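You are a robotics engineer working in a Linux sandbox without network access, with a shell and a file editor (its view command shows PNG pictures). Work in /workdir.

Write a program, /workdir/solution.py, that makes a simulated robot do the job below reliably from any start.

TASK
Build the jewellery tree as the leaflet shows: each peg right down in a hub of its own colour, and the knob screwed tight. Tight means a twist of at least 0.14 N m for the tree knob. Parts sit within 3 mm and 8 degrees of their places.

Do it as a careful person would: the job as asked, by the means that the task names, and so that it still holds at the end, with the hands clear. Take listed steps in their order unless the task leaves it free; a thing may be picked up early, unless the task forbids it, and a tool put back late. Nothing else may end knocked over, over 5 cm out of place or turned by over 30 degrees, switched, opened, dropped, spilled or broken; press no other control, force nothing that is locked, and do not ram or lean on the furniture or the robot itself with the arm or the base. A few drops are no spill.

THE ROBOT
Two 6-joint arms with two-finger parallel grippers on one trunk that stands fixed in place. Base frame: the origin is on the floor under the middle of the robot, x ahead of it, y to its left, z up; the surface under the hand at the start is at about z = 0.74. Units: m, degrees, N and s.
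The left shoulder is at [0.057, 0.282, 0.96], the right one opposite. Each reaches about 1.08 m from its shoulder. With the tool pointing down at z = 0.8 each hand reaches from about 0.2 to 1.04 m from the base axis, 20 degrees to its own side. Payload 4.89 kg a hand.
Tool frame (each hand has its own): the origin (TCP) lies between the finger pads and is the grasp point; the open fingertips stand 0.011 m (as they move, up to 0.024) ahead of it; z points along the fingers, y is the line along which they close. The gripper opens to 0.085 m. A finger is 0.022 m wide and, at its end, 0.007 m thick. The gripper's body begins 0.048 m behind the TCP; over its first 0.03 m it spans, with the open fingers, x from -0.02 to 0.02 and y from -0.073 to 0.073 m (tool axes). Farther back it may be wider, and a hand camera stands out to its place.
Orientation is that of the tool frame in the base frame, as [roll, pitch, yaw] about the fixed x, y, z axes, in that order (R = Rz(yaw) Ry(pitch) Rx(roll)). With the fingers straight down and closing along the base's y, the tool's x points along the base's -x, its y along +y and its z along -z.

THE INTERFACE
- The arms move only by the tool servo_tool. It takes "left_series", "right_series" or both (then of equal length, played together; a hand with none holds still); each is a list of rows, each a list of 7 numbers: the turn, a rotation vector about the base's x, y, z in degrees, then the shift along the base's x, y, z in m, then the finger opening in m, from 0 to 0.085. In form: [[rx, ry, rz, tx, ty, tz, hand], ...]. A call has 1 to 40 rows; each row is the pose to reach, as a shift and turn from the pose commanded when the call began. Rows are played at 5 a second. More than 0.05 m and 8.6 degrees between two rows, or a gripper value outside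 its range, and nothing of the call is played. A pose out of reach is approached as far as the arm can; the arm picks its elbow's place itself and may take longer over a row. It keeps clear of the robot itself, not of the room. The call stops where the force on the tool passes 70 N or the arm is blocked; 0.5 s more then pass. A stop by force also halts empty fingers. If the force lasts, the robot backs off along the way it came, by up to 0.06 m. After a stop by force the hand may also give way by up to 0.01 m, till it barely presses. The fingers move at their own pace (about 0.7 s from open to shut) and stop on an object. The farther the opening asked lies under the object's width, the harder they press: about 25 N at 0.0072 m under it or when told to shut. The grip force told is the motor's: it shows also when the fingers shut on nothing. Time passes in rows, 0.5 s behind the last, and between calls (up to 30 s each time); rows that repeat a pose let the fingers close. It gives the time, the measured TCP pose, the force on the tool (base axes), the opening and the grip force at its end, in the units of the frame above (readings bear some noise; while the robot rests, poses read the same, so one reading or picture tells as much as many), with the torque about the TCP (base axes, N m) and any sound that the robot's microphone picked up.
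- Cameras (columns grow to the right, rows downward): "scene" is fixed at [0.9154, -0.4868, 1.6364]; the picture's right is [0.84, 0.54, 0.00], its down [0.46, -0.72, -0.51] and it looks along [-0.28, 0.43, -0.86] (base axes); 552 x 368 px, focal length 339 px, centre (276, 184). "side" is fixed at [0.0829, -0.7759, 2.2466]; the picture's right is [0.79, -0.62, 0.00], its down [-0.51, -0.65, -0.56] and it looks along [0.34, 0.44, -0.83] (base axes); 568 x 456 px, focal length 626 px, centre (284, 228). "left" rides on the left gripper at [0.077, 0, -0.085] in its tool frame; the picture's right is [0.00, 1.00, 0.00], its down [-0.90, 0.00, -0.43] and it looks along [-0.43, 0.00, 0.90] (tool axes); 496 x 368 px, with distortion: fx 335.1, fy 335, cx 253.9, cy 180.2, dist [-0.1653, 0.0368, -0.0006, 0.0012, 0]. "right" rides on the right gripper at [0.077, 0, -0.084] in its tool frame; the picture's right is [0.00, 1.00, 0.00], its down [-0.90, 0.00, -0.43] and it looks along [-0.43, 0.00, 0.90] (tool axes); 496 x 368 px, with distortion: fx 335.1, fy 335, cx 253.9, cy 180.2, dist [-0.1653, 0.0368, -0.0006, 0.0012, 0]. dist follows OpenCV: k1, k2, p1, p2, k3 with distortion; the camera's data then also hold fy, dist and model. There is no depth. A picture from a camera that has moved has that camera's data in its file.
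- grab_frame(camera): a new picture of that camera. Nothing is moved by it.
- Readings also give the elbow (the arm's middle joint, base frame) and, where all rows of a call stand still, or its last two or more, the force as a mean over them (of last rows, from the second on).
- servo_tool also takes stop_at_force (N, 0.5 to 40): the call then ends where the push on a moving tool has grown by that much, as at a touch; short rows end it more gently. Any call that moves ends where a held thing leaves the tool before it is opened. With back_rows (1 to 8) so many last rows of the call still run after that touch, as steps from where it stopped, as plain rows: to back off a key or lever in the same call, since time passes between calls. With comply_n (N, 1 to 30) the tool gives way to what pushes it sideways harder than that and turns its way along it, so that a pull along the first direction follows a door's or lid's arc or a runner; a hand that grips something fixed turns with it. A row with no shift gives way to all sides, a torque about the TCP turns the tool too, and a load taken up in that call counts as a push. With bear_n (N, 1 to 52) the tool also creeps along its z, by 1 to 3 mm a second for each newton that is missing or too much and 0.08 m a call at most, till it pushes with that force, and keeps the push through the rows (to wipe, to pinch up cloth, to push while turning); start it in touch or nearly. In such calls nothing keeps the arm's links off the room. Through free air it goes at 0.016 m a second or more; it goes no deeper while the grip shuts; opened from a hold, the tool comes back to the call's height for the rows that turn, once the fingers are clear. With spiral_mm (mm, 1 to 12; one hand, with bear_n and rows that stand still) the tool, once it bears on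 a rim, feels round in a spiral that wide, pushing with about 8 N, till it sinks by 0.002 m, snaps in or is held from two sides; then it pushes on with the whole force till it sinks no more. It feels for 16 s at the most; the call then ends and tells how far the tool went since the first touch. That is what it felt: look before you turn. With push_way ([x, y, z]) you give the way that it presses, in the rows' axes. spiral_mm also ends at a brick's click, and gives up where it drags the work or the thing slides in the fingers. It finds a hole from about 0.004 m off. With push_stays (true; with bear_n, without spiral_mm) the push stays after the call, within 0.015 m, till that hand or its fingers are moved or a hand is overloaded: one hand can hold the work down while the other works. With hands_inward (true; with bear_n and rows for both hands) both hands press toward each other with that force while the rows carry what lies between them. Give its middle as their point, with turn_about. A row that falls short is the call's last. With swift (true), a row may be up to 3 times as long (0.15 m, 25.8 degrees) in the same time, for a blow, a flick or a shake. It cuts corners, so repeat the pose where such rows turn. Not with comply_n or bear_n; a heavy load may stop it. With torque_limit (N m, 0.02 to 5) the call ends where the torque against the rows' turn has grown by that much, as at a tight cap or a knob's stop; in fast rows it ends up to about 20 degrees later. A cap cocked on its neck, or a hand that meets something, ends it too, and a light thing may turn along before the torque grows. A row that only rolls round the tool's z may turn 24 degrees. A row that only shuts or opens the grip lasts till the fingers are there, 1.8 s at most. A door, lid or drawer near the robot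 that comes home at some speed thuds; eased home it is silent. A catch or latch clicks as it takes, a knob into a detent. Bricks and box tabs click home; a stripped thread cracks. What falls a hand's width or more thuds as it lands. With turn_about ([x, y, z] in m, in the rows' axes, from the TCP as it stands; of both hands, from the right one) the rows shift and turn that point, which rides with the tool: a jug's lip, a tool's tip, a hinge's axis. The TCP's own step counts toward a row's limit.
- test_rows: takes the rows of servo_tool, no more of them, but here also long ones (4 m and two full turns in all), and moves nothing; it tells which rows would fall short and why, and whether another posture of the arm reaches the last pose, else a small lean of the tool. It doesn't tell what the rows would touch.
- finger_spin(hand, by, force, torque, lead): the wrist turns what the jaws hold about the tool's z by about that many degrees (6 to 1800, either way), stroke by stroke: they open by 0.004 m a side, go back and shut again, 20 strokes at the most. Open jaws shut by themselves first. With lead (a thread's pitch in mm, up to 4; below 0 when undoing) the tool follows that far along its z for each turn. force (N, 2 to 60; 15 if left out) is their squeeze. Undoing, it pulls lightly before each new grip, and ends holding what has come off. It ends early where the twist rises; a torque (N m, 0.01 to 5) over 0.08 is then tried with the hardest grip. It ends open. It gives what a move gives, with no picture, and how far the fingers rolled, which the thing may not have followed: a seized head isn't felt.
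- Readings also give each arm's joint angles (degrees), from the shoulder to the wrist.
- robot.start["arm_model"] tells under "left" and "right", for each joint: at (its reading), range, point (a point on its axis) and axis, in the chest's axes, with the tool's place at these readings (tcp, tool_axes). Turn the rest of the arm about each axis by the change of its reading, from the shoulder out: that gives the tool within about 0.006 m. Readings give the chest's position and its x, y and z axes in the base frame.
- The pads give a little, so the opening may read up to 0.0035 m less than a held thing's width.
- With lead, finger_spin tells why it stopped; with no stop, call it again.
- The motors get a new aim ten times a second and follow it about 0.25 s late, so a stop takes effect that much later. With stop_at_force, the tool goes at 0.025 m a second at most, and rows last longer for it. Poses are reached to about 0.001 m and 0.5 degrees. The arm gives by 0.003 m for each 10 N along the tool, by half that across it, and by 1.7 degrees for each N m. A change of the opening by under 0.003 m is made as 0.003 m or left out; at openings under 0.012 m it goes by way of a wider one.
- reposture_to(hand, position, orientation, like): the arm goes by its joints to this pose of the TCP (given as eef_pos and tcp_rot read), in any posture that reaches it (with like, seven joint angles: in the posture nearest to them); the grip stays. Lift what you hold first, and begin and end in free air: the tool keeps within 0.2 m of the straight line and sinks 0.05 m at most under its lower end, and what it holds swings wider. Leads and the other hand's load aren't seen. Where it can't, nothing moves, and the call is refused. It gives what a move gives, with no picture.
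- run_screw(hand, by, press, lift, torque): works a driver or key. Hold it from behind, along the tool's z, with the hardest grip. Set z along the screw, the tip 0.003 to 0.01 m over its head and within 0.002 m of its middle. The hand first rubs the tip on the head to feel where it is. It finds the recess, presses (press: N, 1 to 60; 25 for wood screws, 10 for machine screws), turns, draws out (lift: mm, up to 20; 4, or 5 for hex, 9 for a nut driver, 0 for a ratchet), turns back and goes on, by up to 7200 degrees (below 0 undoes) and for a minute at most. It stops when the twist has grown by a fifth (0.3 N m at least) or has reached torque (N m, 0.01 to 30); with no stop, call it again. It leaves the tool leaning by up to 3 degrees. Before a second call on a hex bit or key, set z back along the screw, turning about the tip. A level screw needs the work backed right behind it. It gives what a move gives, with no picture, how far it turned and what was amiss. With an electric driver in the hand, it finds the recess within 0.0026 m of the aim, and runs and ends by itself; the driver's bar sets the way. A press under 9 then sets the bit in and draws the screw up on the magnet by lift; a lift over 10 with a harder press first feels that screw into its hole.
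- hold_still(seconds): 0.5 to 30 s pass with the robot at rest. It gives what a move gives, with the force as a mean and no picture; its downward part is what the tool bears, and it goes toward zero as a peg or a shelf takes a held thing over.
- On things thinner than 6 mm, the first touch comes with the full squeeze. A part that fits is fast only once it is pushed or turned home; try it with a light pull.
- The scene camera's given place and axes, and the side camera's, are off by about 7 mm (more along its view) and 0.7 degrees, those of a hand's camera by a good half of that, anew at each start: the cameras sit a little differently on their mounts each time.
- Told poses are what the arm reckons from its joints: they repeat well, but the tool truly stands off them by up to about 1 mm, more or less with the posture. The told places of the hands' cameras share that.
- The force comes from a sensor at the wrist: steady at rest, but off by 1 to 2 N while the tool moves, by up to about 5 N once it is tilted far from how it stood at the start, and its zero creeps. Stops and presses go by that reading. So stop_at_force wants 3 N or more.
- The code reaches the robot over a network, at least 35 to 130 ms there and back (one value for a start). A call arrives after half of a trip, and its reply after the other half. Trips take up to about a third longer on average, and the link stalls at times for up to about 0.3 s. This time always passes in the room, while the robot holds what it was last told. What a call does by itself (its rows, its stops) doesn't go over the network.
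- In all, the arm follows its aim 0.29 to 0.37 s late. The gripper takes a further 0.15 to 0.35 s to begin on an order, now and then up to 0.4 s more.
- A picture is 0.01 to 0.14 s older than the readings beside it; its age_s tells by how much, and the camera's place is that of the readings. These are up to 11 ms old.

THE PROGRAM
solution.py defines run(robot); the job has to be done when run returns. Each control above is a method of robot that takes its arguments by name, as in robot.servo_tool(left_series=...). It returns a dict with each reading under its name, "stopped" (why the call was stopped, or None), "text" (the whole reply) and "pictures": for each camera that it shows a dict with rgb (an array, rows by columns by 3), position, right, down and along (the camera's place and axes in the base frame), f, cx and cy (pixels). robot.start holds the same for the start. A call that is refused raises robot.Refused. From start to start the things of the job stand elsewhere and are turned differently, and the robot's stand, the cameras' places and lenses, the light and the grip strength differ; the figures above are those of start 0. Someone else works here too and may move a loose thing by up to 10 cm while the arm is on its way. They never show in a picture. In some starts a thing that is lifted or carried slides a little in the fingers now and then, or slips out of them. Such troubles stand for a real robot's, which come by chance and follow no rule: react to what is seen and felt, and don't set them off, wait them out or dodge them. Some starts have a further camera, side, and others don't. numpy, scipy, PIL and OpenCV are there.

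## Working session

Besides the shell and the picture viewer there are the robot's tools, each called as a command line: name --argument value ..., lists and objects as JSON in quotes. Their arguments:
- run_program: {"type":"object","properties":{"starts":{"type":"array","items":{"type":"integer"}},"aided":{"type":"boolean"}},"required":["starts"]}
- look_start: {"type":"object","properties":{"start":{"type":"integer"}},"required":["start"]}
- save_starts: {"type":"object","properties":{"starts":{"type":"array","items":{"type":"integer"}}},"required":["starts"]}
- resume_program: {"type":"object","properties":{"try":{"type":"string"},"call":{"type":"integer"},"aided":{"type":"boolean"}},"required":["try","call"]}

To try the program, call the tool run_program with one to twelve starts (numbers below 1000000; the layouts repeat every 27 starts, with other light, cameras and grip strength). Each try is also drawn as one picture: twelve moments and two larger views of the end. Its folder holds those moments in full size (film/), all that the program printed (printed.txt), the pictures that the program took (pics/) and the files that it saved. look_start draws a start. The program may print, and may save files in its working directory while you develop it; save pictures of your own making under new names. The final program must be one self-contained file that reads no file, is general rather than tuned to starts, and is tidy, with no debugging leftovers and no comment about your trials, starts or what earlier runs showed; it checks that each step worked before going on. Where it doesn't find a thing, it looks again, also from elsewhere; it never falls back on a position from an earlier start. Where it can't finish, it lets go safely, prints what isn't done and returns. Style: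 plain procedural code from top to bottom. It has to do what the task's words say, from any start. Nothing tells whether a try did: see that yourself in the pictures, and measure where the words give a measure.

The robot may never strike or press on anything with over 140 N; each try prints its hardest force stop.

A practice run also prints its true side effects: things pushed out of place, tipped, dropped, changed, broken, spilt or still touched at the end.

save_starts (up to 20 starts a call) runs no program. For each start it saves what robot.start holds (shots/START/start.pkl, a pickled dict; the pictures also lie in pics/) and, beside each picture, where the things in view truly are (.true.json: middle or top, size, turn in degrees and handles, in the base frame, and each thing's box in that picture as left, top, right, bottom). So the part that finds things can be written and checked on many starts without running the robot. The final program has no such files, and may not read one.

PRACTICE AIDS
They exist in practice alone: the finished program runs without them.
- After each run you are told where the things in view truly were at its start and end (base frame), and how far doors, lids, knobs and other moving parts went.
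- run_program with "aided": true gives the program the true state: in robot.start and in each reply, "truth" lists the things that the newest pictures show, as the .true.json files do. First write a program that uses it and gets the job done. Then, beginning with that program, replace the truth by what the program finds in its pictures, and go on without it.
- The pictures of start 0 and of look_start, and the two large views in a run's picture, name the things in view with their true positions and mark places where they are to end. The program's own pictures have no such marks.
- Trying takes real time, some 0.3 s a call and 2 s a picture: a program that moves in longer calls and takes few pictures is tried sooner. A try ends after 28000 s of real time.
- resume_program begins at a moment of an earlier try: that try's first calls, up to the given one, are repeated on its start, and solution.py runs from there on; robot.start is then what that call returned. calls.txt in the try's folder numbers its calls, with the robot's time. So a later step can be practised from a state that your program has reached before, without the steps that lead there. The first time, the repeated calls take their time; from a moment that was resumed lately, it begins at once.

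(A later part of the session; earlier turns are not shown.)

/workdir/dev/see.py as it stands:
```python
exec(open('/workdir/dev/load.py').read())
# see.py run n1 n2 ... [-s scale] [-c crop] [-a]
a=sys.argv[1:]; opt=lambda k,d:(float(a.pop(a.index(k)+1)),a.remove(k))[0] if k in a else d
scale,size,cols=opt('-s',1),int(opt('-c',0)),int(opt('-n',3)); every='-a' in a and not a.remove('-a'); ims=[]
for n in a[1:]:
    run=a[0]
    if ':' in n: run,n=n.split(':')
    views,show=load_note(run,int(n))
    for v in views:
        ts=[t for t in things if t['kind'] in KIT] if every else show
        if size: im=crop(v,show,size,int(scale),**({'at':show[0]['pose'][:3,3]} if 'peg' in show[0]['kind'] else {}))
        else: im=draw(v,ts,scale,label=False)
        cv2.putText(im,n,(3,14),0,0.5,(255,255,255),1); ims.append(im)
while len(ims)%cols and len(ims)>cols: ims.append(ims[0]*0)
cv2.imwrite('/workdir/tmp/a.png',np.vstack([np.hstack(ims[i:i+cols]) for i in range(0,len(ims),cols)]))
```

```bash
cd /workdir; for s in 1 4 7 8 16; do echo "== $s"; grep -E '^(grip .* peg|press|peg |TROUBLE)' runs/024_start$s/log.txt | python3 -c "
import sys,re
for l in sys.stdin:
    if l.startswith('grip'): w=l.split('['); print('G',w[0].split()[1][0],w[0].split()[3][0],w[0].split()[5],w[1].split(']')[1],w[2].split(']')[0],end=' ')
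    elif l.startswith('press'):
        st=[x for x in l.split()[1:-1]]
        print(' '.join(x.split(':')[0]+':'+x.split(':')[1].split('/')[0].split(',')[2]+('/'+x.split('/t')[1] if '/t' in x else '') for x in st),'lat',st[-1].split(':')[1].split('/')[0],end=' ')
    elif l.startswith('peg'): print('=>',l.split(']')[0].split()[-1],l.split('(')[1].split()[0],l.split()[-1])
    else: print(l.strip())
"; done
```

```text
== 1
G t l 0.01  41 0  -16.56 -4.44 63.98 -0.5:-0.3 0.7:0.1 2.1:1.9 3.0:2.6 4.0:3.5 6.3:5.8 7.6:7.9 10.0:8.3 13.4:7.9 15.1:7.7 17.4:7.9 18.4:12.5 18.8:19.0 19.5:26.1 lat -0,0,26.1 => -18.22 0.8919 #026
G t l 0.01  40.6 0.0005  -16.56 -4.44 63.98 -0.8:0.2 0.8:0.4 1.7:2.3 2.5:3.8 3.2:5.1 5.4:7.4 6.7:9.5 9.0:11.2 11.7:11.1 14.0:11.1 16.2:11.4 18.0:12.9 18.1:17.7 18.5:24.3 20.4:25.1 22.5:25.7 lat 0,2,25.7 => -18.27 0.9478 #034
G t l 0.01  30.8 0.002  -15.62 -4.18 68.02 -0.5:0.2 1.5:0.9 1.8:1.1 2.7:3.4 3.0:4.6 4.8:7.0 6.2:9.2 7.5:11.2 9.1:12.4 11.9:12.5 14.7:12.6 16.6:12.7 18.7:14.6 18.8:18.8 19.9:22.0 22.4:22.5 lat 2,-0,22.5 => -17.33 0.928 #042
G t l 0.01  40.8 0  -15.62 -4.18 68.02 -0.9:-0.1 1.0:-0.0 2.2:0.4 2.6:3.1 4.0:4.3 5.4:5.8 6.9:7.4 8.2:10.1 11.3:10.9 13.5:10.7 16.2:10.1 18.6:10.6 18.9:14.4 19.0:19.7 19.2:23.8 21.2:25.2 23.6:26.1 lat -1,1,26.1 => -17.56 0.9498 #050
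G y r 0.0096  40.7 0  -17.15 0 43.98 -0.7:0.3 0.6:0.6 1.3:1.8 2.6:2.9 4.2:3.8 6.0:5.6 7.7:7.2 10.3:7.2 13.2:7.7 15.6:7.6 17.4:8.3 18.4:13.0 19.2:16.8/1 19.7:21.7/1 20.0:26.4/1 lat -1,10,26.4 => -17.46 0.8642 #080
G y r 0.0096  40.5 0.0005  -17.15 0 43.98 -0.5:0.1 0.7:1.2 1.9:2.0 3.7:3.0 5.2:4.0 6.9:5.0 9.4:5.3 11.6:5.4 15.2:5.5 17.2:5.3 17.9:9.6 18.2:12.9 19.3:16.5/1 19.3:19.9/1 20.2:23.1/1 20.5:27.0/1 lat -0,10,27.0 => -16.94 0.8879 #088
G y r 0.0096  40.7 0  -17.15 0 43.98 -0.8:0.4 0.3:0.4 1.7:1.7 1.8:4.2 4.4:5.5 5.3:6.8 7.2:8.3 9.6:8.9 11.8:8.8 14.4:9.0 16.6:9.4 18.4:10.2 18.7:14.1 19.6:16.6 20.0:20.7/1 20.7:25.7/1 lat -0,9,25.7 => -17.28 0.9113 #096
G y r 0.0096  40.7 0.0005  -18.03 -0 41.01 -0.4:-0.5 0.6:-0.2 2.0:1.9 2.4:3.3 3.5:5.1 6.0:6.4 6.4:8.0 8.3:10.2 10.8:11.3 13.6:11.2 15.9:11.0 18.0:11.2 18.9:14.8 19.6:18.6/1 19.8:23.0/1 20.4:27.0/1 lat -0,11,27.0 => -17.03 0.8463 #104
== 4
G t l 0.0096  27.7 0  -17.15 0 63.98 -0.7:-0.3 1.3:0.3 2.5:1.4 3.3:3.6 5.0:5.9 6.7:8.2 8.6:11.0 11.2:10.9 13.1:11.5 16.0:11.1 18.0:11.5 19.5:15.1 21.4:18.5 23.4:19.8 lat 2,0,19.8 => -17.9 0.9314 #026
G t l 0.0096  27.6 0.0005  -17.15 0 63.98 0.2:-0.2 0.8:-0.1 2.3:1.4 3.7:1.7 5.5:3.8 7.5:5.2 10.4:5.3 12.2:5.3 15.1:5.6 18.2:5.5 18.4:11.1 18.4:15.5 19.7:19.5 22.7:19.6 lat 3,0,19.6 => -17.62 0.9503 #034
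G t l 0.0096  20.4 0.002  -17.15 0 63.98 -0.8:0.3 0.6:-0.3 1.8:1.7 2.6:3.8 3.3:4.9 4.6:7.4 6.1:9.6 7.8:11.6 9.5:12.1 12.4:12.4 14.9:12.2 17.2:12.3 19.4:14.2 21.2:14.4 24.0:14.4 lat 1,0,14.4 => -17.58 0.9436 #042
G t l 0.0096  27.6 0  -17.15 0 63.98 -0.1:-0.1 0.9:0.3 1.7:2.6 3.0:3.1 4.9:5.1 6.7:6.7 8.6:7.6 11.2:7.8 13.5:7.8 15.6:7.9 17.6:9.5 17.9:14.4 18.9:19.2 21.3:19.6 23.1:19.9 lat 1,1,19.9 => -17.99 0.9639 #050
TROUBLE the pink hub slipped out of the right hand 585.2 #059
G y r 0.0099  27.5 0  -20.04 -5.37 44.98 -0.4:-0.1 0.7:-0.1 1.8:1.3 3.1:3.0 4.8:5.6 6.2:7.4 8.8:9.1 11.0:8.7/1 13.2:9.9/2 14.9:11.6/2 16.9:11.8/2 19.1:11.7/2 21.4:13.0/2 22.6:14.9/2 lat 1,4,14.9 => -10.23 0.4443 #084
G y r 0.0099  28 0.0005  -20.04 -5.37 44.98 -0.3:0.2 0.7:1.3 0.8:6.3 2.3:6.1 3.5:7.4 5.0:9.0 7.2:9.3/1 10.0:9.2/1 11.8:9.9/2 14.4:12.0/2 16.9:12.2/2 18.7:13.1/2 20.3:14.3/2 22.2:16.5/3 24.4:16.9/3 lat -1,5,16.9 => -3.71 0.3422 #092
G y r 0.0099  28.6 0  -20.04 -5.37 44.98 -0.9:0.1 0.9:-0.2 1.6:2.8 2.8:3.9 3.8:5.1 5.4:7.7 7.2:9.1 10.3:9.0/1 12.3:9.4/2 13.3:12.2/2 15.8:11.5/2 18.0:11.8/2 20.1:13.6/2 21.2:15.5/2 23.2:17.8/2 lat 0,5,17.8 => -0.9105 0.5546 #100
G y r 0.0099  28.2 0.0005  -20.04 5.37 44.98 -1.2:-0.4 1.3:-0.4 1.7:0.5 3.2:1.6 5.7:2.6 7.9:4.0 10.0:3.8 12.3:3.7 15.3:4.1 17.4:3.6 18.4:7.5 19.5:10.5/1 21.8:11.5/1 24.3:11.4/1 lat -0,2,11.4 => -17.22 0.8527 #108
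== 7
G t l 0.0099  32.2 0  -16.56 -4.44 63.98 -0.1:-0.2 1.1:-0.0 2.0:0.2 2.8:3.0 3.9:4.7 5.5:7.3 6.8:9.7 8.5:11.7 10.8:12.7 13.1:12.8 15.4:12.7 18.5:12.5 19.1:16.1 19.4:20.8 21.7:20.9 24.5:21.5 lat -0,1,21.5 => -18.21 0.9651 #027
G t l 0.0099  31.6 0.0005  -16.56 -4.44 63.98 -0.9:0.1 0.8:-0.0 2.7:-0.1 3.4:1.3 6.0:2.6 8.4:4.5 10.0:5.4 12.3:5.5 15.2:5.5 17.4:5.3 19.5:7.9 19.7:15.6 20.2:20.5 23.1:19.2 lat 0,1,19.2 => -17.58 0.931 #035
G t l 0.0099  24.2 0.002  -17.42 -4.67 61.01 -0.4:0.1 1.5:0.3 1.9:2.5 3.5:3.2 5.4:3.6 7.6:4.8 9.9:5.1 12.5:5.1 15.4:4.8 17.3:5.2 18.4:7.8 18.5:11.8 18.7:16.3 21.0:17.9 21.5:20.6 23.7:21.3 lat 2,0,21.3 => -18.21 0.9363 #043
G t l 0.0099  31.8 0  -17.42 -4.67 61.01 -1.0:0.2 1.3:0.0 2.3:1.5 3.6:2.9 5.1:3.6 7.0:5.0 10.1:5.8 12.3:5.8 14.7:6.0 17.7:6.0 18.3:9.3 18.4:14.5 18.8:19.0 20.6:20.2 23.8:20.3 lat -0,-0,20.3 => -17.71 0.9835 #052
G y r 0.0097  31.4 0  -17.15 0 43.98 -0.7:0.9 -0.5:5.2 2.0:2.8 2.2:5.6 2.3:8.0 3.2:9.7 6.3:9.2/1 9.0:8.6/1 11.7:8.8/2 13.2:9.4/2 15.3:10.9/2 17.7:11.3/3 20.8:9.7/3 24.0:8.6/4 lat -0,2,8.6 => -31.67 0.1226 #082
G y r 0.0097  31.5 0.0005  -17.15 -0 43.98 -0.7:0.0 0.9:-0.1 1.9:2.0 3.0:3.4 5.0:4.3 6.0:6.0 7.8:7.6 10.0:8.4 12.5:7.4 14.9:7.9 17.4:8.6 18.6:10.0 19.2:13.5 19.7:16.3/1 19.8:20.3/1 20.5:23.7/1 20.3:27.7/1 lat 0,11,27.7 => -17.74 0.8405 #090
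G y r 0.0097  31.6 0  -18.03 -0 41.01 -0.0:0.2 0.8:0.2 1.6:2.5 1.7:4.9 4.2:6.8 5.4:6.4 6.9:7.5 9.1:9.5 12.0:9.2 13.8:9.3 15.5:10.4 17.6:11.3 17.8:14.9 18.7:18.2 19.2:22.4 19.3:26.3 lat 3,11,26.3 => -17.89 0.877 #098
G y r 0.0097  31.8 0.0005  -21.98 0 29.06 G y l 0.0097  31.9 0.0005  -20.75 0 44.98 -1.1:0.1 0.7:0.1 2.1:0.4 2.6:3.2 3.8:5.1 5.2:6.7 6.7:9.0 8.6:9.1/1 10.6:9.7/1 13.1:10.6/2 13.7:14.2/2 14.9:15.7/2 17.3:16.0/2 19.6:16.7/2 21.1:18.6/2 22.2:21.2/2 23.5:23.1/3 lat 3,9,23.1 => -23.35 0.3892 #107
== 8
G t l 0.0099  24.3 0  -16.56 4.44 63.98 -1.2:0.2 0.4:-0.0 1.8:0.6 3.2:2.9 5.0:4.7 6.8:6.7 9.0:8.2 11.8:8.3 13.7:8.3 16.8:8.2 18.3:9.3 19.7:15.7 21.8:16.5 24.3:15.4 lat 1,0,15.4 => -18.29 0.9435 #026
G t l 0.0099  24.4 0.0005  -16.56 4.44 63.98 -1.0:-0.2 0.8:-0.1 2.3:1.3 3.4:2.2 5.2:3.4 7.1:4.8 9.8:5.5 12.0:5.4 14.8:5.4 17.0:5.4 18.7:7.8 18.8:14.3 19.6:18.5 23.0:15.7 lat -1,0,15.7 => -17.13 0.9279 #034
G t l 0.0099  17 0.002  -16.56 4.44 63.98 -0.8:-0.1 1.1:-0.1 2.4:0.5 3.5:1.8 5.5:2.9 7.3:4.2 9.8:5.5 12.1:5.5 14.3:5.7 16.8:5.6 19.1:6.9 19.1:11.3 21.1:13.5 24.1:12.7 lat -0,-0,12.7 => -17.28 0.9569 #042
G t l 0.0099  24.2 0  -16.56 4.44 63.98 -0.6:0.2 1.5:0.3 2.1:1.0 3.5:2.5 5.4:3.8 7.0:5.3 9.6:6.4 12.2:6.5 13.8:6.3 17.0:6.2 18.4:8.1 18.7:12.5 19.4:16.0 22.8:13.9 lat 2,1,13.9 => -17.48 0.9024 #050
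TROUBLE the pink hub caught on the rod 597.4 #062
TROUBLE the pink hub caught on the rod 616.4 #066
TROUBLE the pink hub caught on the rod 633.8 #070
TROUBLE the pink hub caught on the rod 651.3 #074
== 16
G t l 0.0099  44.5 0  -16.56 4.44 63.98 -0.3:0.2 0.6:0.2 1.8:3.0 2.9:4.5 3.8:5.9 5.8:7.5 7.5:9.2 10.1:10.2 12.7:10.1 14.5:10.3 17.4:10.4 17.7:16.0 18.0:23.0 20.4:25.1 22.1:25.1 24.4:27.2 lat -1,1,27.2 => -17.95 0.9231 #025
G t l 0.0099  45.6 0.0005  -16.56 4.44 63.98 -0.6:0.3 0.8:0.3 1.9:1.4 2.8:3.9 3.4:4.2 5.4:7.0 6.5:8.9 8.3:11.3 10.5:11.6 12.8:11.3 15.1:11.7 18.1:11.5 18.7:14.2 18.8:20.8 19.9:23.3 22.4:24.1 lat 1,1,24.1 => -18.07 0.9537 #033
G t r 0.0099  27.6 0.002  -16.56 -4.44 63.98 -0.4:0.3 1.3:0.1 1.6:2.2 1.6:5.2 3.6:4.9 5.1:7.0 6.7:9.9 7.7:10.6 10.6:10.6 13.2:11.9 15.7:11.1 17.9:12.4 18.2:17.0 18.5:22.1 20.2:24.3 22.8:23.8 lat 1,-0,23.8 => -17.87 0.9182 #041
G t r 0.0099  45.4 0  -15.62 -4.18 68.02 -0.5:0.5 -0.3:4.0 -0.2:7.2 -0.1:9.9 -0.1:12.5 -0.1:15.7 0.1:18.3 0.3:20.7 0.7:22.6 2.8:21.8 3.0:23.4 5.8:23.4 12.4:18.4 12.9:19.4 17.6:13.4 21.0:12.3 21.8:15.1 29.4:7.4 lat 1,-2,7.4 => -38.27 0 #049
G y r 0.0096  44.9 0  -17.15 -0 43.98 0.0:0.4 1.8:0.3 2.6:1.5 3.0:3.8 5.0:5.7 6.8:7.7 8.2:10.0 9.4:11.8 12.1:11.6 14.5:13.0 17.0:12.4 18.8:12.9 20.1:15.0 21.1:18.3/1 21.5:22.7/1 21.6:28.0/1 lat 0,11,28.0 => -17.39 0.9156 #080
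G y r 0.0099  45.3 0.0005  -20.04 -5.37 44.98 -0.5:-0.3 1.3:-0.8 2.2:-1.0 3.9:0.2 6.3:2.0 7.9:3.1 10.0:3.6 12.2:3.4 15.0:3.9 17.9:3.2 19.6:6.1 20.1:9.3 21.2:12.6/1 21.9:15.7/1 22.3:19.3/1 24.7:20.3/1 lat -0,7,20.3 => -17.13 0.8654 #088
G y r 0.0099  45 0  -20.04 -5.37 44.98 -1.1:1.2 -0.8:4.7 -0.2:7.2 0.2:9.9 0.8:12.3 3.1:11.8/1 6.3:10.2/2 9.5:9.0/3 11.9:9.0/4 14.7:7.0/5 19.1:2.5/5 21.7:1.8/5 24.6:2.4/5 lat 0,-3,2.4 => -38.07 0 #096
G y r 0.0099  44.3 0.0005  -20.04 -5.37 44.98 -0.4:0.3 0.6:0.4 1.6:2.2 2.6:3.9 3.2:4.8 5.1:7.2 7.4:8.6 8.9:10.6 11.9:9.7 13.7:10.2 15.9:10.1 18.3:11.8 19.1:15.8/1 19.5:19.7/1 21.2:21.3/1 23.4:21.6/1 lat -0,7,21.6 => -17.38 0.7881 #104
```

```bash
cd /workdir; grep -E '^(rod|foot down)' runs/024_start8/log.txt | cut -c1-200; grep -B9 -m1 TROUBLE runs/024_start8/log.txt | cut -c1-160; for s in 1 4 7 16; do grep -E '^rod' runs/024_start$s/log.txt | awk '{printf "%s ",$5}'; echo; done; echo; grep -B4 '#047' runs/024_start16/log.txt | cut -c1-150; grep -B4 '#094' runs/024_start16/log.txt | cut -c1-150; grep -B4 '#080' runs/024_start7/log.txt | cut -c1-150; grep -A1 -B7 TROUBLE runs/024_start4/log.txt | cut -c1-150
python dev/see.py 024_start4 82 84 92 024_start16:44 024_start16:45 024_start16:46 024_start8:56 -n 4 -s 0.8
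```

```text
rod right [0.8358 0.0522] 6.039 0.9986 ((0.3762 -33.45) (0.6505 -3.11) (0.6659 1.447) (0.6625 1.912) (0.672 2.513) (0.6893 6.039)) #002
foot down [-0.1058 -0.3745 1.119] [-1.3 -0.1 -5.4] 
rod left [0.6412 0.0209] 5.699 0.9985 ((0.353 -39.72) (0.6897 4.919) (0.7039 5.289) (0.7105 5.699) (0.7102 5.972) (0.7093 6.527)) #003
rod left [0.6411 0.0199] 11.84 0.972 ((0.3486 -39.58) (0.5415 -4.41) (0.6174 7.266) (0.6161 7.625) (0.5967 8.18) (0.6184 11.84)) #052
step pink hub #057
look pink hub [0.092 0.2624 0.6572] [-0.0088 -0.0259 -0.1932] 0.8885 #058
grip pink hub right False 0.0381 [-1.05 -0.46 0.51] 23.4 0 [-5.17 5.17 37.31] [0.5 -0.5 -0.7071] 
held pink hub [-0.8252 1.129 0.0838] [0.9566 0.4147 0.3593] (0.8887 0.8376 172) #059
tree foot [1.58 -0.09 1.14] [-0.0113 0.0078 -0.0099] (0.9042 0.5831 145) #060
entry pink hub right 0 0 0.1146 #061
thread 0.01 False [0.12 -0.08 106.2] [-0.16 0.28 0.03] 
thread 0.015 False [0.23 -0.16 102] [0.4 -0.81 1.03] 
thread 0.02 True [0.12 -0.34 101.1] [0.02 -0.19 0.64] 
TROUBLE the pink hub caught on the rod 597.4 #062
-15.22 -14.4 -12.02 -13.58 
6.635 -80.64 -82.7 -82.32 
-2.877 -38.29 -1.174 -0.03473 -6.228 
-6.664 -51.52 -5.361 -6.402 

grip teal peg right False 0.0099 [2.46 2.85 -0.84] 45.4 0 [-15.62 -4.18 68.02] [0.6337 0.1698 -0.7547] 
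held teal peg [8.7 -0.05 4.45] [3.22 5.77 -2.54] (0.9713 0 48) #044
tree teal hub [-0.8115 0.8705 0.3281] [0.4561 0.5997 -0.7694] (0.8784 0.8641 173) #045
entry teal peg right 2 -15 0.2427 #046
press -0.5:0,0,0.5 -0.3:-0,-1,4.0 -0.2:1,0,7.2 -0.1:0,-0,9.9 -0.1:0,0,12.5 -0.1:2,1,15.7 0.1:2,0,18.3 0.3:1,0,20.7 0.7:-0,-0,22.6 2.8:0,-1,21.8 3.0:0,
grip yellow peg right False 0.0099 [1.39 1.73 -1.32] 45 0 [-20.04 -5.37 44.98] [0.7178 0.1923 -0.6691] 
held yellow peg [-1.69 0.37 -7.78] [0.13 -5.99 0.62] (0.8914 0.3884 62) #091
tree yellow hub [0.8685 0.6446 -0.4691] [0.2996 -0.418 -0.4211] (0.8904 0.8496 241) #092
entry yellow peg right 3 -15 0.1849 #093
press -1.1:-0,0,1.2 -0.8:-1,1,4.7 -0.2:-1,1,7.2 0.2:0,2,9.9 0.8:-2,3,12.3 3.1:-0,3,11.8/t1 6.3:-1,2,10.2/t2 9.5:-1,2,9.0/t3 11.9:0,1,9.0/t4 14.7:0,1,7
grip yellow peg right False 0.0097 [0.86 -0.73 1.37] 31.4 0 [-17.15 0 43.98] [0.7431 -0 -0.6691] 
held yellow peg [10.57 0.62 6.45] [3.62 11.88 -2.27] (0.9865 0 51) #077
tree yellow hub [0.4369 -0.3822 0.3161] [0.0753 -0.3017 -0.7159] (0.8389 0.8731 234) #078
entry yellow peg right 2 6.092e-06 0.3083 #079
press -0.7:-0,0,0.9 -0.5:0,1,5.2 2.0:-0,2,2.8 2.2:-2,3,5.6 2.3:-2,2,8.0 3.2:-1,2,9.7 6.3:-0,2,9.2/t1 9.0:0,2,8.6/t1 11.7:0,2,8.8/t2 13.2:1,2,9.4/t2 15
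thread 0.03 False [-0.14 -0.06 121.8] [0.39 -0.34 -0.11] 
thread 0.08 False [0.42 -0.03 72.05] [0.55 -0.85 -0.1] 
thread 0.147 False [-0.11 -0.43 5.15] [0.43 -0.57 -0.35] 
landed True [0.014 0.414 0.052] [0.38 -0.7 0.18] 
step pink hub #057
look pink hub [-0.4163 0.9088 0.3413] [-0.0386 -0.0378 -0.0575] 0.9073 #058
grip pink hub right False 0.0381 [-0.11 0.04 -0.19] 27.9 0 [-5.17 5.17 37.31] [0.5 -0.5 -0.7071] 
TROUBLE the pink hub slipped out of the right hand 585.2 #059
look pink hub [0.0343 -0.1743 0.4237] [0.0176 0.0547 0.191] 0.9804 #060
```

View /workdir/tmp/a.png

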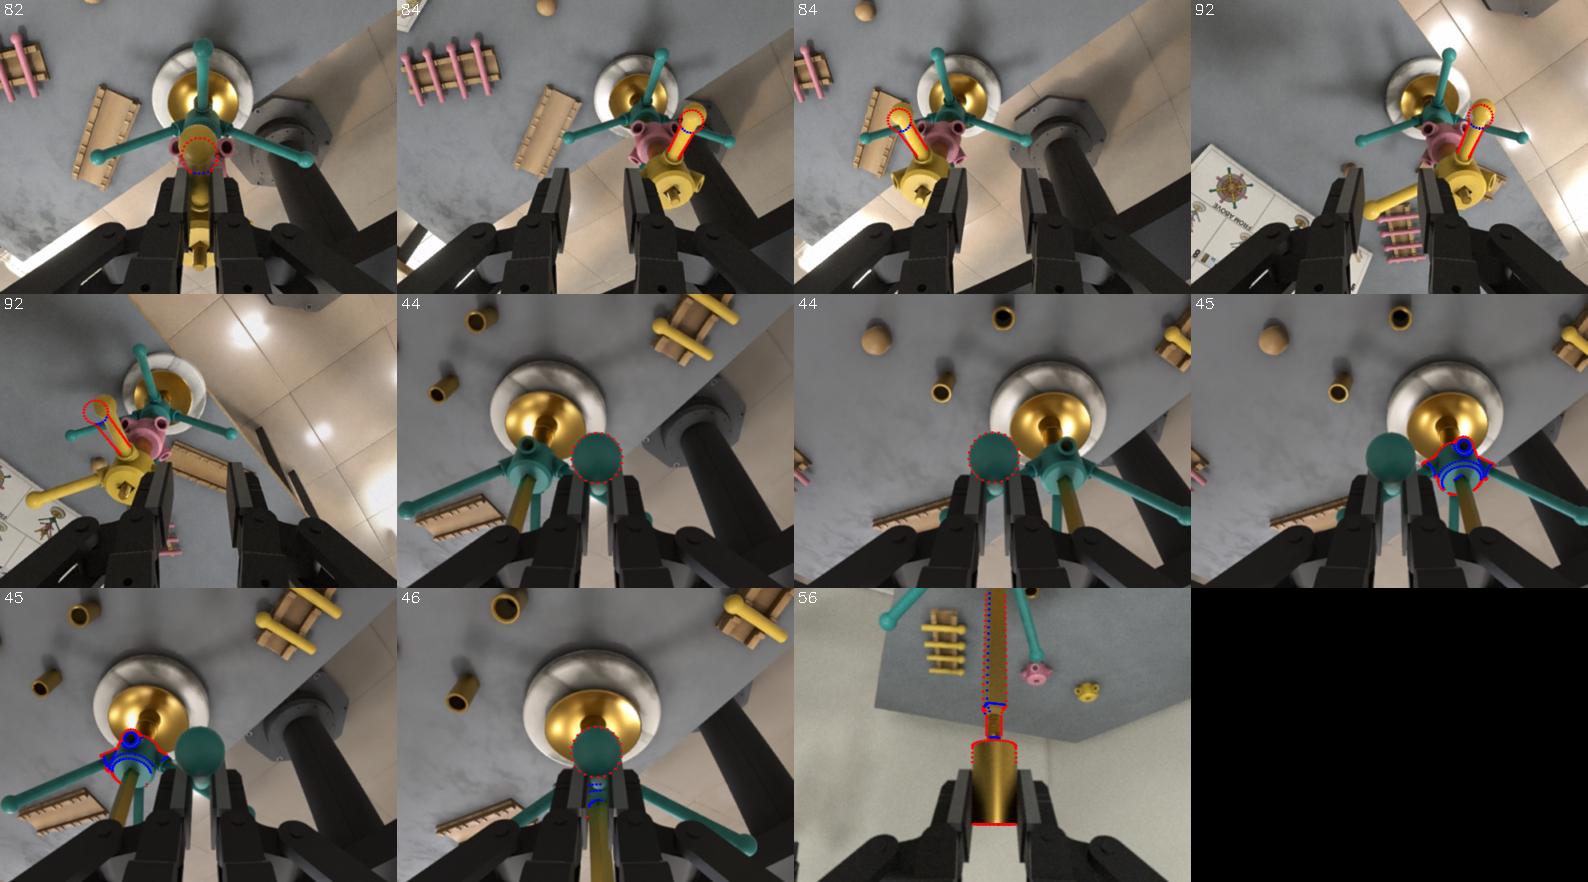

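```bash
cd /workdir && ls && wc -l src/*.py dev/*.py && cat build.sh && cat src/p1_geometry.py src/p2_shapes.py
```

```text
build.sh
dev
mont.py
pics
runs
shots
solution.py
src
start0
tmp
   212 src/p1_geometry.py
    97 src/p2_shapes.py
   100 src/p3_arm.py
   182 src/p4_motion.py
   188 src/p5_pictures.py
   163 src/p6_finding.py
   156 src/p7_looking.py
   216 src/p8_planning.py
   195 src/p9a_actions.py
    44 src/p9b_main.py
    49 dev/base.py
    12 dev/draw.py
    43 dev/dry.py
    14 dev/e1.py
    33 dev/e10.py
    79 dev/e11.py
    20 dev/e12.py
    17 dev/e13.py
    13 dev/e14.py
    13 dev/e15.py
    33 dev/e2.py
    19 dev/e3.py
    23 dev/e4.py
    26 dev/e5.py
    25 dev/e6.py
     7 dev/e7.py
    24 dev/e8.py
    31 dev/e9.py
    15 dev/handgrid.py
    15 dev/handgrid2.py
    43 dev/load.py
    30 dev/note.py
    15 dev/see.py
    81 dev/shapefit.py
    40 dev/shapefit2.py
   181 dev/vis.py
  2454 total
#!/bin/bash
cd /workdir
if [ "$1" = final ]; then cat src/p*.py | grep -v '^ *note(' > solution.py; else cat src/p*.py dev/note.py $1 > solution.py; fi
python -c "import solution"
"""Builds the jewellery tree: dish, three tiers of spacer, hub and four pegs, then the knob.

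Parts are found by fitting their shapes to the hand cameras' pictures. Every move is planned
against a model of the arm, the hand and the things on the table. Units: m, degrees, N.
"""
import functools
import itertools
import math

import cv2
import numpy as np
from scipy.ndimage import map_coordinates
from scipy.sparse.csgraph import dijkstra
from scipy.spatial import cKDTree
from scipy.spatial.transform import Rotation

X, Y, Z = np.eye(3)
norm = np.linalg.norm


# ---------------------------------------------------------------- frames and solids

def unit(v):
    v = np.asarray(v, float)
    return v / np.maximum(norm(v, axis=-1, keepdims=True), 1e-12)


def turn(axis, degrees):
    return Rotation.from_rotvec(np.asarray(axis, float) * degrees, degrees=True).as_matrix()


def turn_of(R):
    return Rotation.from_matrix(R).as_rotvec(degrees=True)


def heading(degrees):
    return np.array([math.cos(math.radians(degrees)), math.sin(math.radians(degrees)), 0.0])


def bearing(v):
    return math.degrees(math.atan2(v[1], v[0]))


def frame(R=np.eye(3), p=(0, 0, 0)):
    T = np.eye(4)
    T[:3, :3], T[:3, 3] = R, p
    return T


def nudge(x):
    return frame(turn(x[3:6], 1), x[:3])


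def inverse(T):
    return frame(T[:3, :3].T, -T[:3, :3].T @ T[:3, 3])


def apply(T, P):
    return np.asarray(P) @ T[:3, :3].T + T[:3, 3]


def shifted(T, by):
    T = np.array(T)
    T[..., :3, 3] += by
    return T


def pointing(yaw, pitch=0.0):
    """Tool axes with the fingers down, then swung by pitch toward the heading yaw."""
    return turn(Z, yaw) @ turn(Y, -pitch) @ np.diag([-1.0, 1.0, -1.0])


def cone(a, b, ra, rb=None, rims=(1, 1), sides=8):
    """rims: which end circles show as edges; sides: edge points along each flank."""
    a, b = np.array(a, float), np.array(b, float)
    return dict(form='cone', a=a, b=b, axis=unit(b - a), length=norm(b - a),
                ra=ra, rb=ra if rb is None else rb, rims=rims, sides=sides)


def ball(centre, r):
    return dict(form='ball', a=np.array(centre, float), ra=r)


def block(centre, half, R=np.eye(3)):
    return dict(form='block', a=np.array(centre, float), half=np.array(half, float), R=R)


def ring(centre, axis, r):
    """A circular edge without a body."""
    return dict(form='ring', a=np.array(centre, float), axis=np.array(axis, float), ra=r)


def crease(a, b, points=8):
    """A straight edge without a body."""
    return dict(form='crease', a=np.array(a, float), b=np.array(b, float), sides=points)


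def circle(centre, axis, r, points):
    u = unit(np.cross(axis, X if abs(axis[0]) < 0.8 else Y))
    v = np.cross(axis, u)
    angle = np.linspace(0, 2 * np.pi, points, endpoint=False)[:, None]
    return centre + r * (np.cos(angle) * u + np.sin(angle) * v), np.cos(angle) * v - np.sin(angle) * u


def distance(solids, P):
    """Signed distance from each point to the nearest solid."""
    best = np.full(len(P), np.inf)
    for s in solids:
        o = P - s['a']
        if s['form'] == 'ball':
            best = np.minimum(best, norm(o, axis=1) - s['ra'])
            continue
        if s['form'] == 'block':
            out = np.abs(o @ s['R']) - s['half']
        elif s['form'] == 'cone':
            h = o @ s['axis']
            r = np.sqrt(np.maximum(np.einsum('ij,ij->i', o, o) - h * h, 0))
            out = np.c_[r - np.interp(h, [0, s['length']], [s['ra'], s['rb']]), np.maximum(-h, h - s['length'])]
        else:
            continue
        best = np.minimum(best, norm(np.maximum(out, 0), axis=1) + np.minimum(out.max(1), 0))
    return best


def beads(solids):
    """Rows of x, y, z, radius: balls that fill the solids, with points on their corners and rims."""
    rows = []

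    def add(P, r):
        rows.append(np.c_[P, np.broadcast_to(r, len(P))])

    for s in solids:
        if s['form'] == 'ball':
            add([s['a']], s['ra'])
        elif s['form'] == 'block':
            r = s['half'].min()
            ticks = [np.linspace(r - h, h - r, 1 + math.ceil(2 * (h - r) / max(r, 0.005) - 0.2)) for h in s['half']]
            add(s['a'] + np.array(list(itertools.product(*ticks))) @ s['R'].T, r)
            add(s['a'] + np.array(list(itertools.product(*[(-h, h) for h in s['half']]))) @ s['R'].T, 0.0)
        elif s['form'] == 'cone':
            r = min(s['ra'], s['rb'], s['length'] / 2)
            add(s['a'] + np.outer(np.linspace(r, s['length'] - r, math.ceil(s['length'] / max(r, 0.004))), s['axis']), r)
            for centre, radius in ((s['a'], s['ra']), (s['b'], s['rb'])):
                add(circle(centre, s['axis'], radius, 8 + int(500 * radius))[0], 0.0)
    return np.concatenate(rows)


def ray_depth(solids, eye, dirs, shrink=0.0):
    """How far each ray from the eye runs before it meets a solid."""
    best = np.full(len(dirs), np.inf)
    with np.errstate(divide='ignore', invalid='ignore'):
        for s in solids:
            o = eye - s['a']
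            if s['form'] == 'ball':
                m = -dirs @ o
                t = m - np.sqrt(m * m - o @ o + (s['ra'] - shrink) ** 2)
            elif s['form'] == 'block':
                o, d = o @ s['R'], dirs @ s['R']
                t1, t2 = (shrink - s['half'] - o) / d, (s['half'] - shrink - o) / d
                t = np.minimum(t1, t2).max(1)
                t = np.where(t < np.maximum(t1, t2).min(1), t, np.nan)
            elif s['form'] == 'cone':
                slope = (s['rb'] - s['ra']) / s['length']
                oz, dz = o @ s['axis'], dirs @ s['axis']
                r = s['ra'] - shrink + slope * oz
                A, B, C = 1 - dz * dz * (1 + slope ** 2), dirs @ o - (oz + r * slope) * dz, o @ o - oz * oz - r * r
                root = np.sqrt(B * B - A * C)
                t = np.full(len(dirs), np.nan)
                for q in ((-B - root) / A, (-B + root) / A):
                    t = np.fmin(t, np.where(np.abs(oz + q * dz - s['length'] / 2) < s['length'] / 2 - shrink, q, np.nan))
                for h in (shrink, s['length'] - shrink):
                    q = (h - oz) / dz
                    t = np.fmin(t, np.where(A * q * q + 2 * B * q + C < 0, q, np.nan))
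            else:
                continue
            best = np.fmin(best, np.where(t > 0, t, np.nan))
    return best


def contours(solids, eye):
    """Points and tangents of all edges and flanks of the solids as seen from the eye."""
    parts = []

    def round_edge(centre, axis, r):
        parts.append(circle(centre, axis, r, 24 if r < 0.0095 else 48 if r < 0.03 else 96))

    def straight_edge(a, b, n):
        parts.append((a + np.outer((np.arange(n) + 0.5) / n, b - a), np.tile(unit(b - a), (n, 1))))

    for s in solids:
        o = eye - s['a']
        if s['form'] == 'ring':
            round_edge(s['a'], s['axis'], s['ra'])
        elif s['form'] == 'crease':
            straight_edge(s['a'], s['b'], s['sides'])
        elif s['form'] == 'ball':
            q = s['ra'] ** 2 / (o @ o)
            round_edge(s['a'] + o * q, unit(o), s['ra'] * math.sqrt(max(1 - q, 0)))
        elif s['form'] == 'cone':
            for centre, r, shown in zip((s['a'], s['b']), (s['ra'], s['rb']), s['rims']):
                if shown:
                    round_edge(centre, s['axis'], r)
            h = o @ s['axis']
            radial = o - h * s['axis']
            cos = (s['ra'] + (s['rb'] - s['ra']) * h / s['length']) / max(norm(radial), 1e-9)
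            if s['sides'] and abs(cos) < 1:
                sideways = math.sqrt(1 - cos * cos) * np.cross(s['axis'], unit(radial))
                for n in (cos * unit(radial) + sideways, cos * unit(radial) - sideways):
                    straight_edge(s['a'] + s['ra'] * n, s['b'] + s['rb'] * n, s['sides'])
    return np.concatenate([p for p, _ in parts]), np.concatenate([t for _, t in parts])


# ---------------------------------------------------------------- the kit, as in the leaflet

TABLE = 0.74
TIERS = ('teal', 'pink', 'yellow')
PEG_LENGTH = dict(teal=0.11, pink=0.09, yellow=0.07)
SOCKET_BEARING = dict(teal=45, pink=0, yellow=45)       # from a face of the square bore
SOCKET_MOUTH = np.array([0.0283, 0.0, 0.0212])
SOCKET_RISE = 40.0
SOCKET_DEPTH = 0.0173
PEG_RADIUS, BALL_RADIUS = 0.005, 0.0073
RACK_HEIGHT = 0.019                                     # of a peg's axis on its rack
RACK_NOTCHES = (-0.064, -0.02, 0.02, 0.064)
FOOT_RADIUS, ROD_SHOULDER, ROD_TOP = 0.0675, 0.2515, 0.268
HEIGHT = dict(foot=0.022, dish=0.024, spacer=0.036, hub=0.034, knob=0.026)
LEAFLET_WIDTH, LEAFLET_LEAN = 0.44, 33.0
KNOB_TORQUE = 0.14


def family(kind):
    return kind.split()[-1]


def socket(colour, k):
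    """Frame of a hub's socket: the origin in its mouth, z pointing out of it."""
    swing = turn(Z, SOCKET_BEARING[colour] + 90 * k)
    return frame(swing @ turn(Y, 90 - SOCKET_RISE), swing @ SOCKET_MOUTH)


@functools.cache
def shape(kind):
    """The solids of a thing. The origin is the middle of its underside, or a peg's tip; z is its axis."""
    colour, sort = kind.split()[0], family(kind)
    up = lambda z: (0, 0, z)
    quarters = [turn(Z, 90 * k) for k in range(4)]
    if sort == 'foot':
        a, neck = 0.0049, ROD_SHOULDER + 0.0042
        solids = [cone(up(0), up(HEIGHT['foot']), FOOT_RADIUS, sides=4), block(up(ROD_SHOULDER / 2), (a, a, ROD_SHOULDER / 2)),
                  cone(up(ROD_SHOULDER), up(neck), a, 0.0033, rims=(0, 0), sides=0),
                  cone(up(neck), up(ROD_TOP - 0.0015), 0.0036, rims=(0, 0), sides=10),
                  cone(up(ROD_TOP - 0.0015), up(ROD_TOP), 0.0036, 0.0028, rims=(0, 1), sides=0)]
        for R in quarters:
            solids += [crease(R @ (a, a, 0.03), R @ (a, a, ROD_SHOULDER), 50),
                       crease(R @ (a, -0.9 * a, ROD_SHOULDER), R @ (a, 0.9 * a, ROD_SHOULDER), 12),
                       crease(R @ (a, a, ROD_SHOULDER), R @ (0.0027, 0.0027, neck), 3)]
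        return solids
    if sort == 'dish':
        return [cone(up(0.0005), up(0.0117), 0.02, 0.0466, rims=(0, 1), sides=0),
                cone(up(0), up(HEIGHT['dish']), 0.012, rims=(0, 1), sides=6), ring(up(HEIGHT['dish']), Z, 0.0074)]
    if sort == 'spacer':
        return [cone(up(0), up(HEIGHT['spacer']), 0.0103, sides=16),
                ring(up(0), Z, 0.0073), ring(up(HEIGHT['spacer']), Z, 0.0073)]
    if sort == 'knob':
        return [cone(up(0), up(0.017), 0.0138), cone(up(0.017), up(0.0222), 0.0138, 0.0102, rims=(0, 1), sides=2),
                cone(up(0.0222), up(HEIGHT['knob']), 0.0102, 0.003, rims=(0, 0), sides=2)]
    if sort == 'hub':
        top, a = HEIGHT['hub'], 0.0053
        solids = [cone(up(0), up(0.003), 0.017, 0.02, rims=(1, 0), sides=0),
                  cone(up(0.003), up(top - 0.003), 0.02),
                  cone(up(top - 0.003), up(top), 0.02, 0.017, rims=(0, 1), sides=0)]
        for k, R in enumerate(quarters):
            mouth, axis = socket(colour, k)[:3, 3], socket(colour, k)[:3, 2]
            solids += [cone(mouth - 0.016 * axis, mouth, 0.00815, rims=(0, 1)), ring(mouth, axis, 0.0052)]
            solids += [crease(R @ (a, -0.8 * a, z), R @ (a, 0.8 * a, z), 5) for z in (0, top)]
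        return solids
    if sort == 'leaflet':
        w, lean = LEAFLET_WIDTH / 2, turn(Y, LEAFLET_LEAN)
        return [block(lean @ (0.055, 0, 0.16), (0.062, w + 0.008, 0.16), lean)]
    length = PEG_LENGTH[colour]
    if sort == 'peg':
        return [cone(up(0), up(length - BALL_RADIUS), PEG_RADIUS, rims=(1, 0), sides=24),
                ball(up(length - BALL_RADIUS), BALL_RADIUS)]
    if sort == 'rack':
        solids = [block(up(0.0025), (0.3 * length, 0.086, 0.0025))]
        for x in (-0.22 * length, 0.22 * length):
            solids.append(block((x, 0, 0.007), (0.0035, 0.082, 0.007)))
            solids += [block((x, y, 0.016), (0.0035, half, 0.003))
                       for y, half in ((-0.0765, 0.0055), (-0.042, 0.015), (0, 0.013), (0.042, 0.015), (0.0765, 0.0055))]
        return solids


@functools.cache
def shape_beads(kind):
    return beads(shape(kind))


@functools.cache
def bounds(kind):
    """Middle and half sizes of the box round a thing, in its own frame."""
    b = shape_beads(kind)
    low, high = (b[:, :3] - b[:, 3:]).min(0), (b[:, :3] + b[:, 3:]).max(0)
    return (low + high) / 2, (high - low) / 2


def middle(thing):
    return apply(thing['pose'], bounds(thing['kind'])[0])
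```

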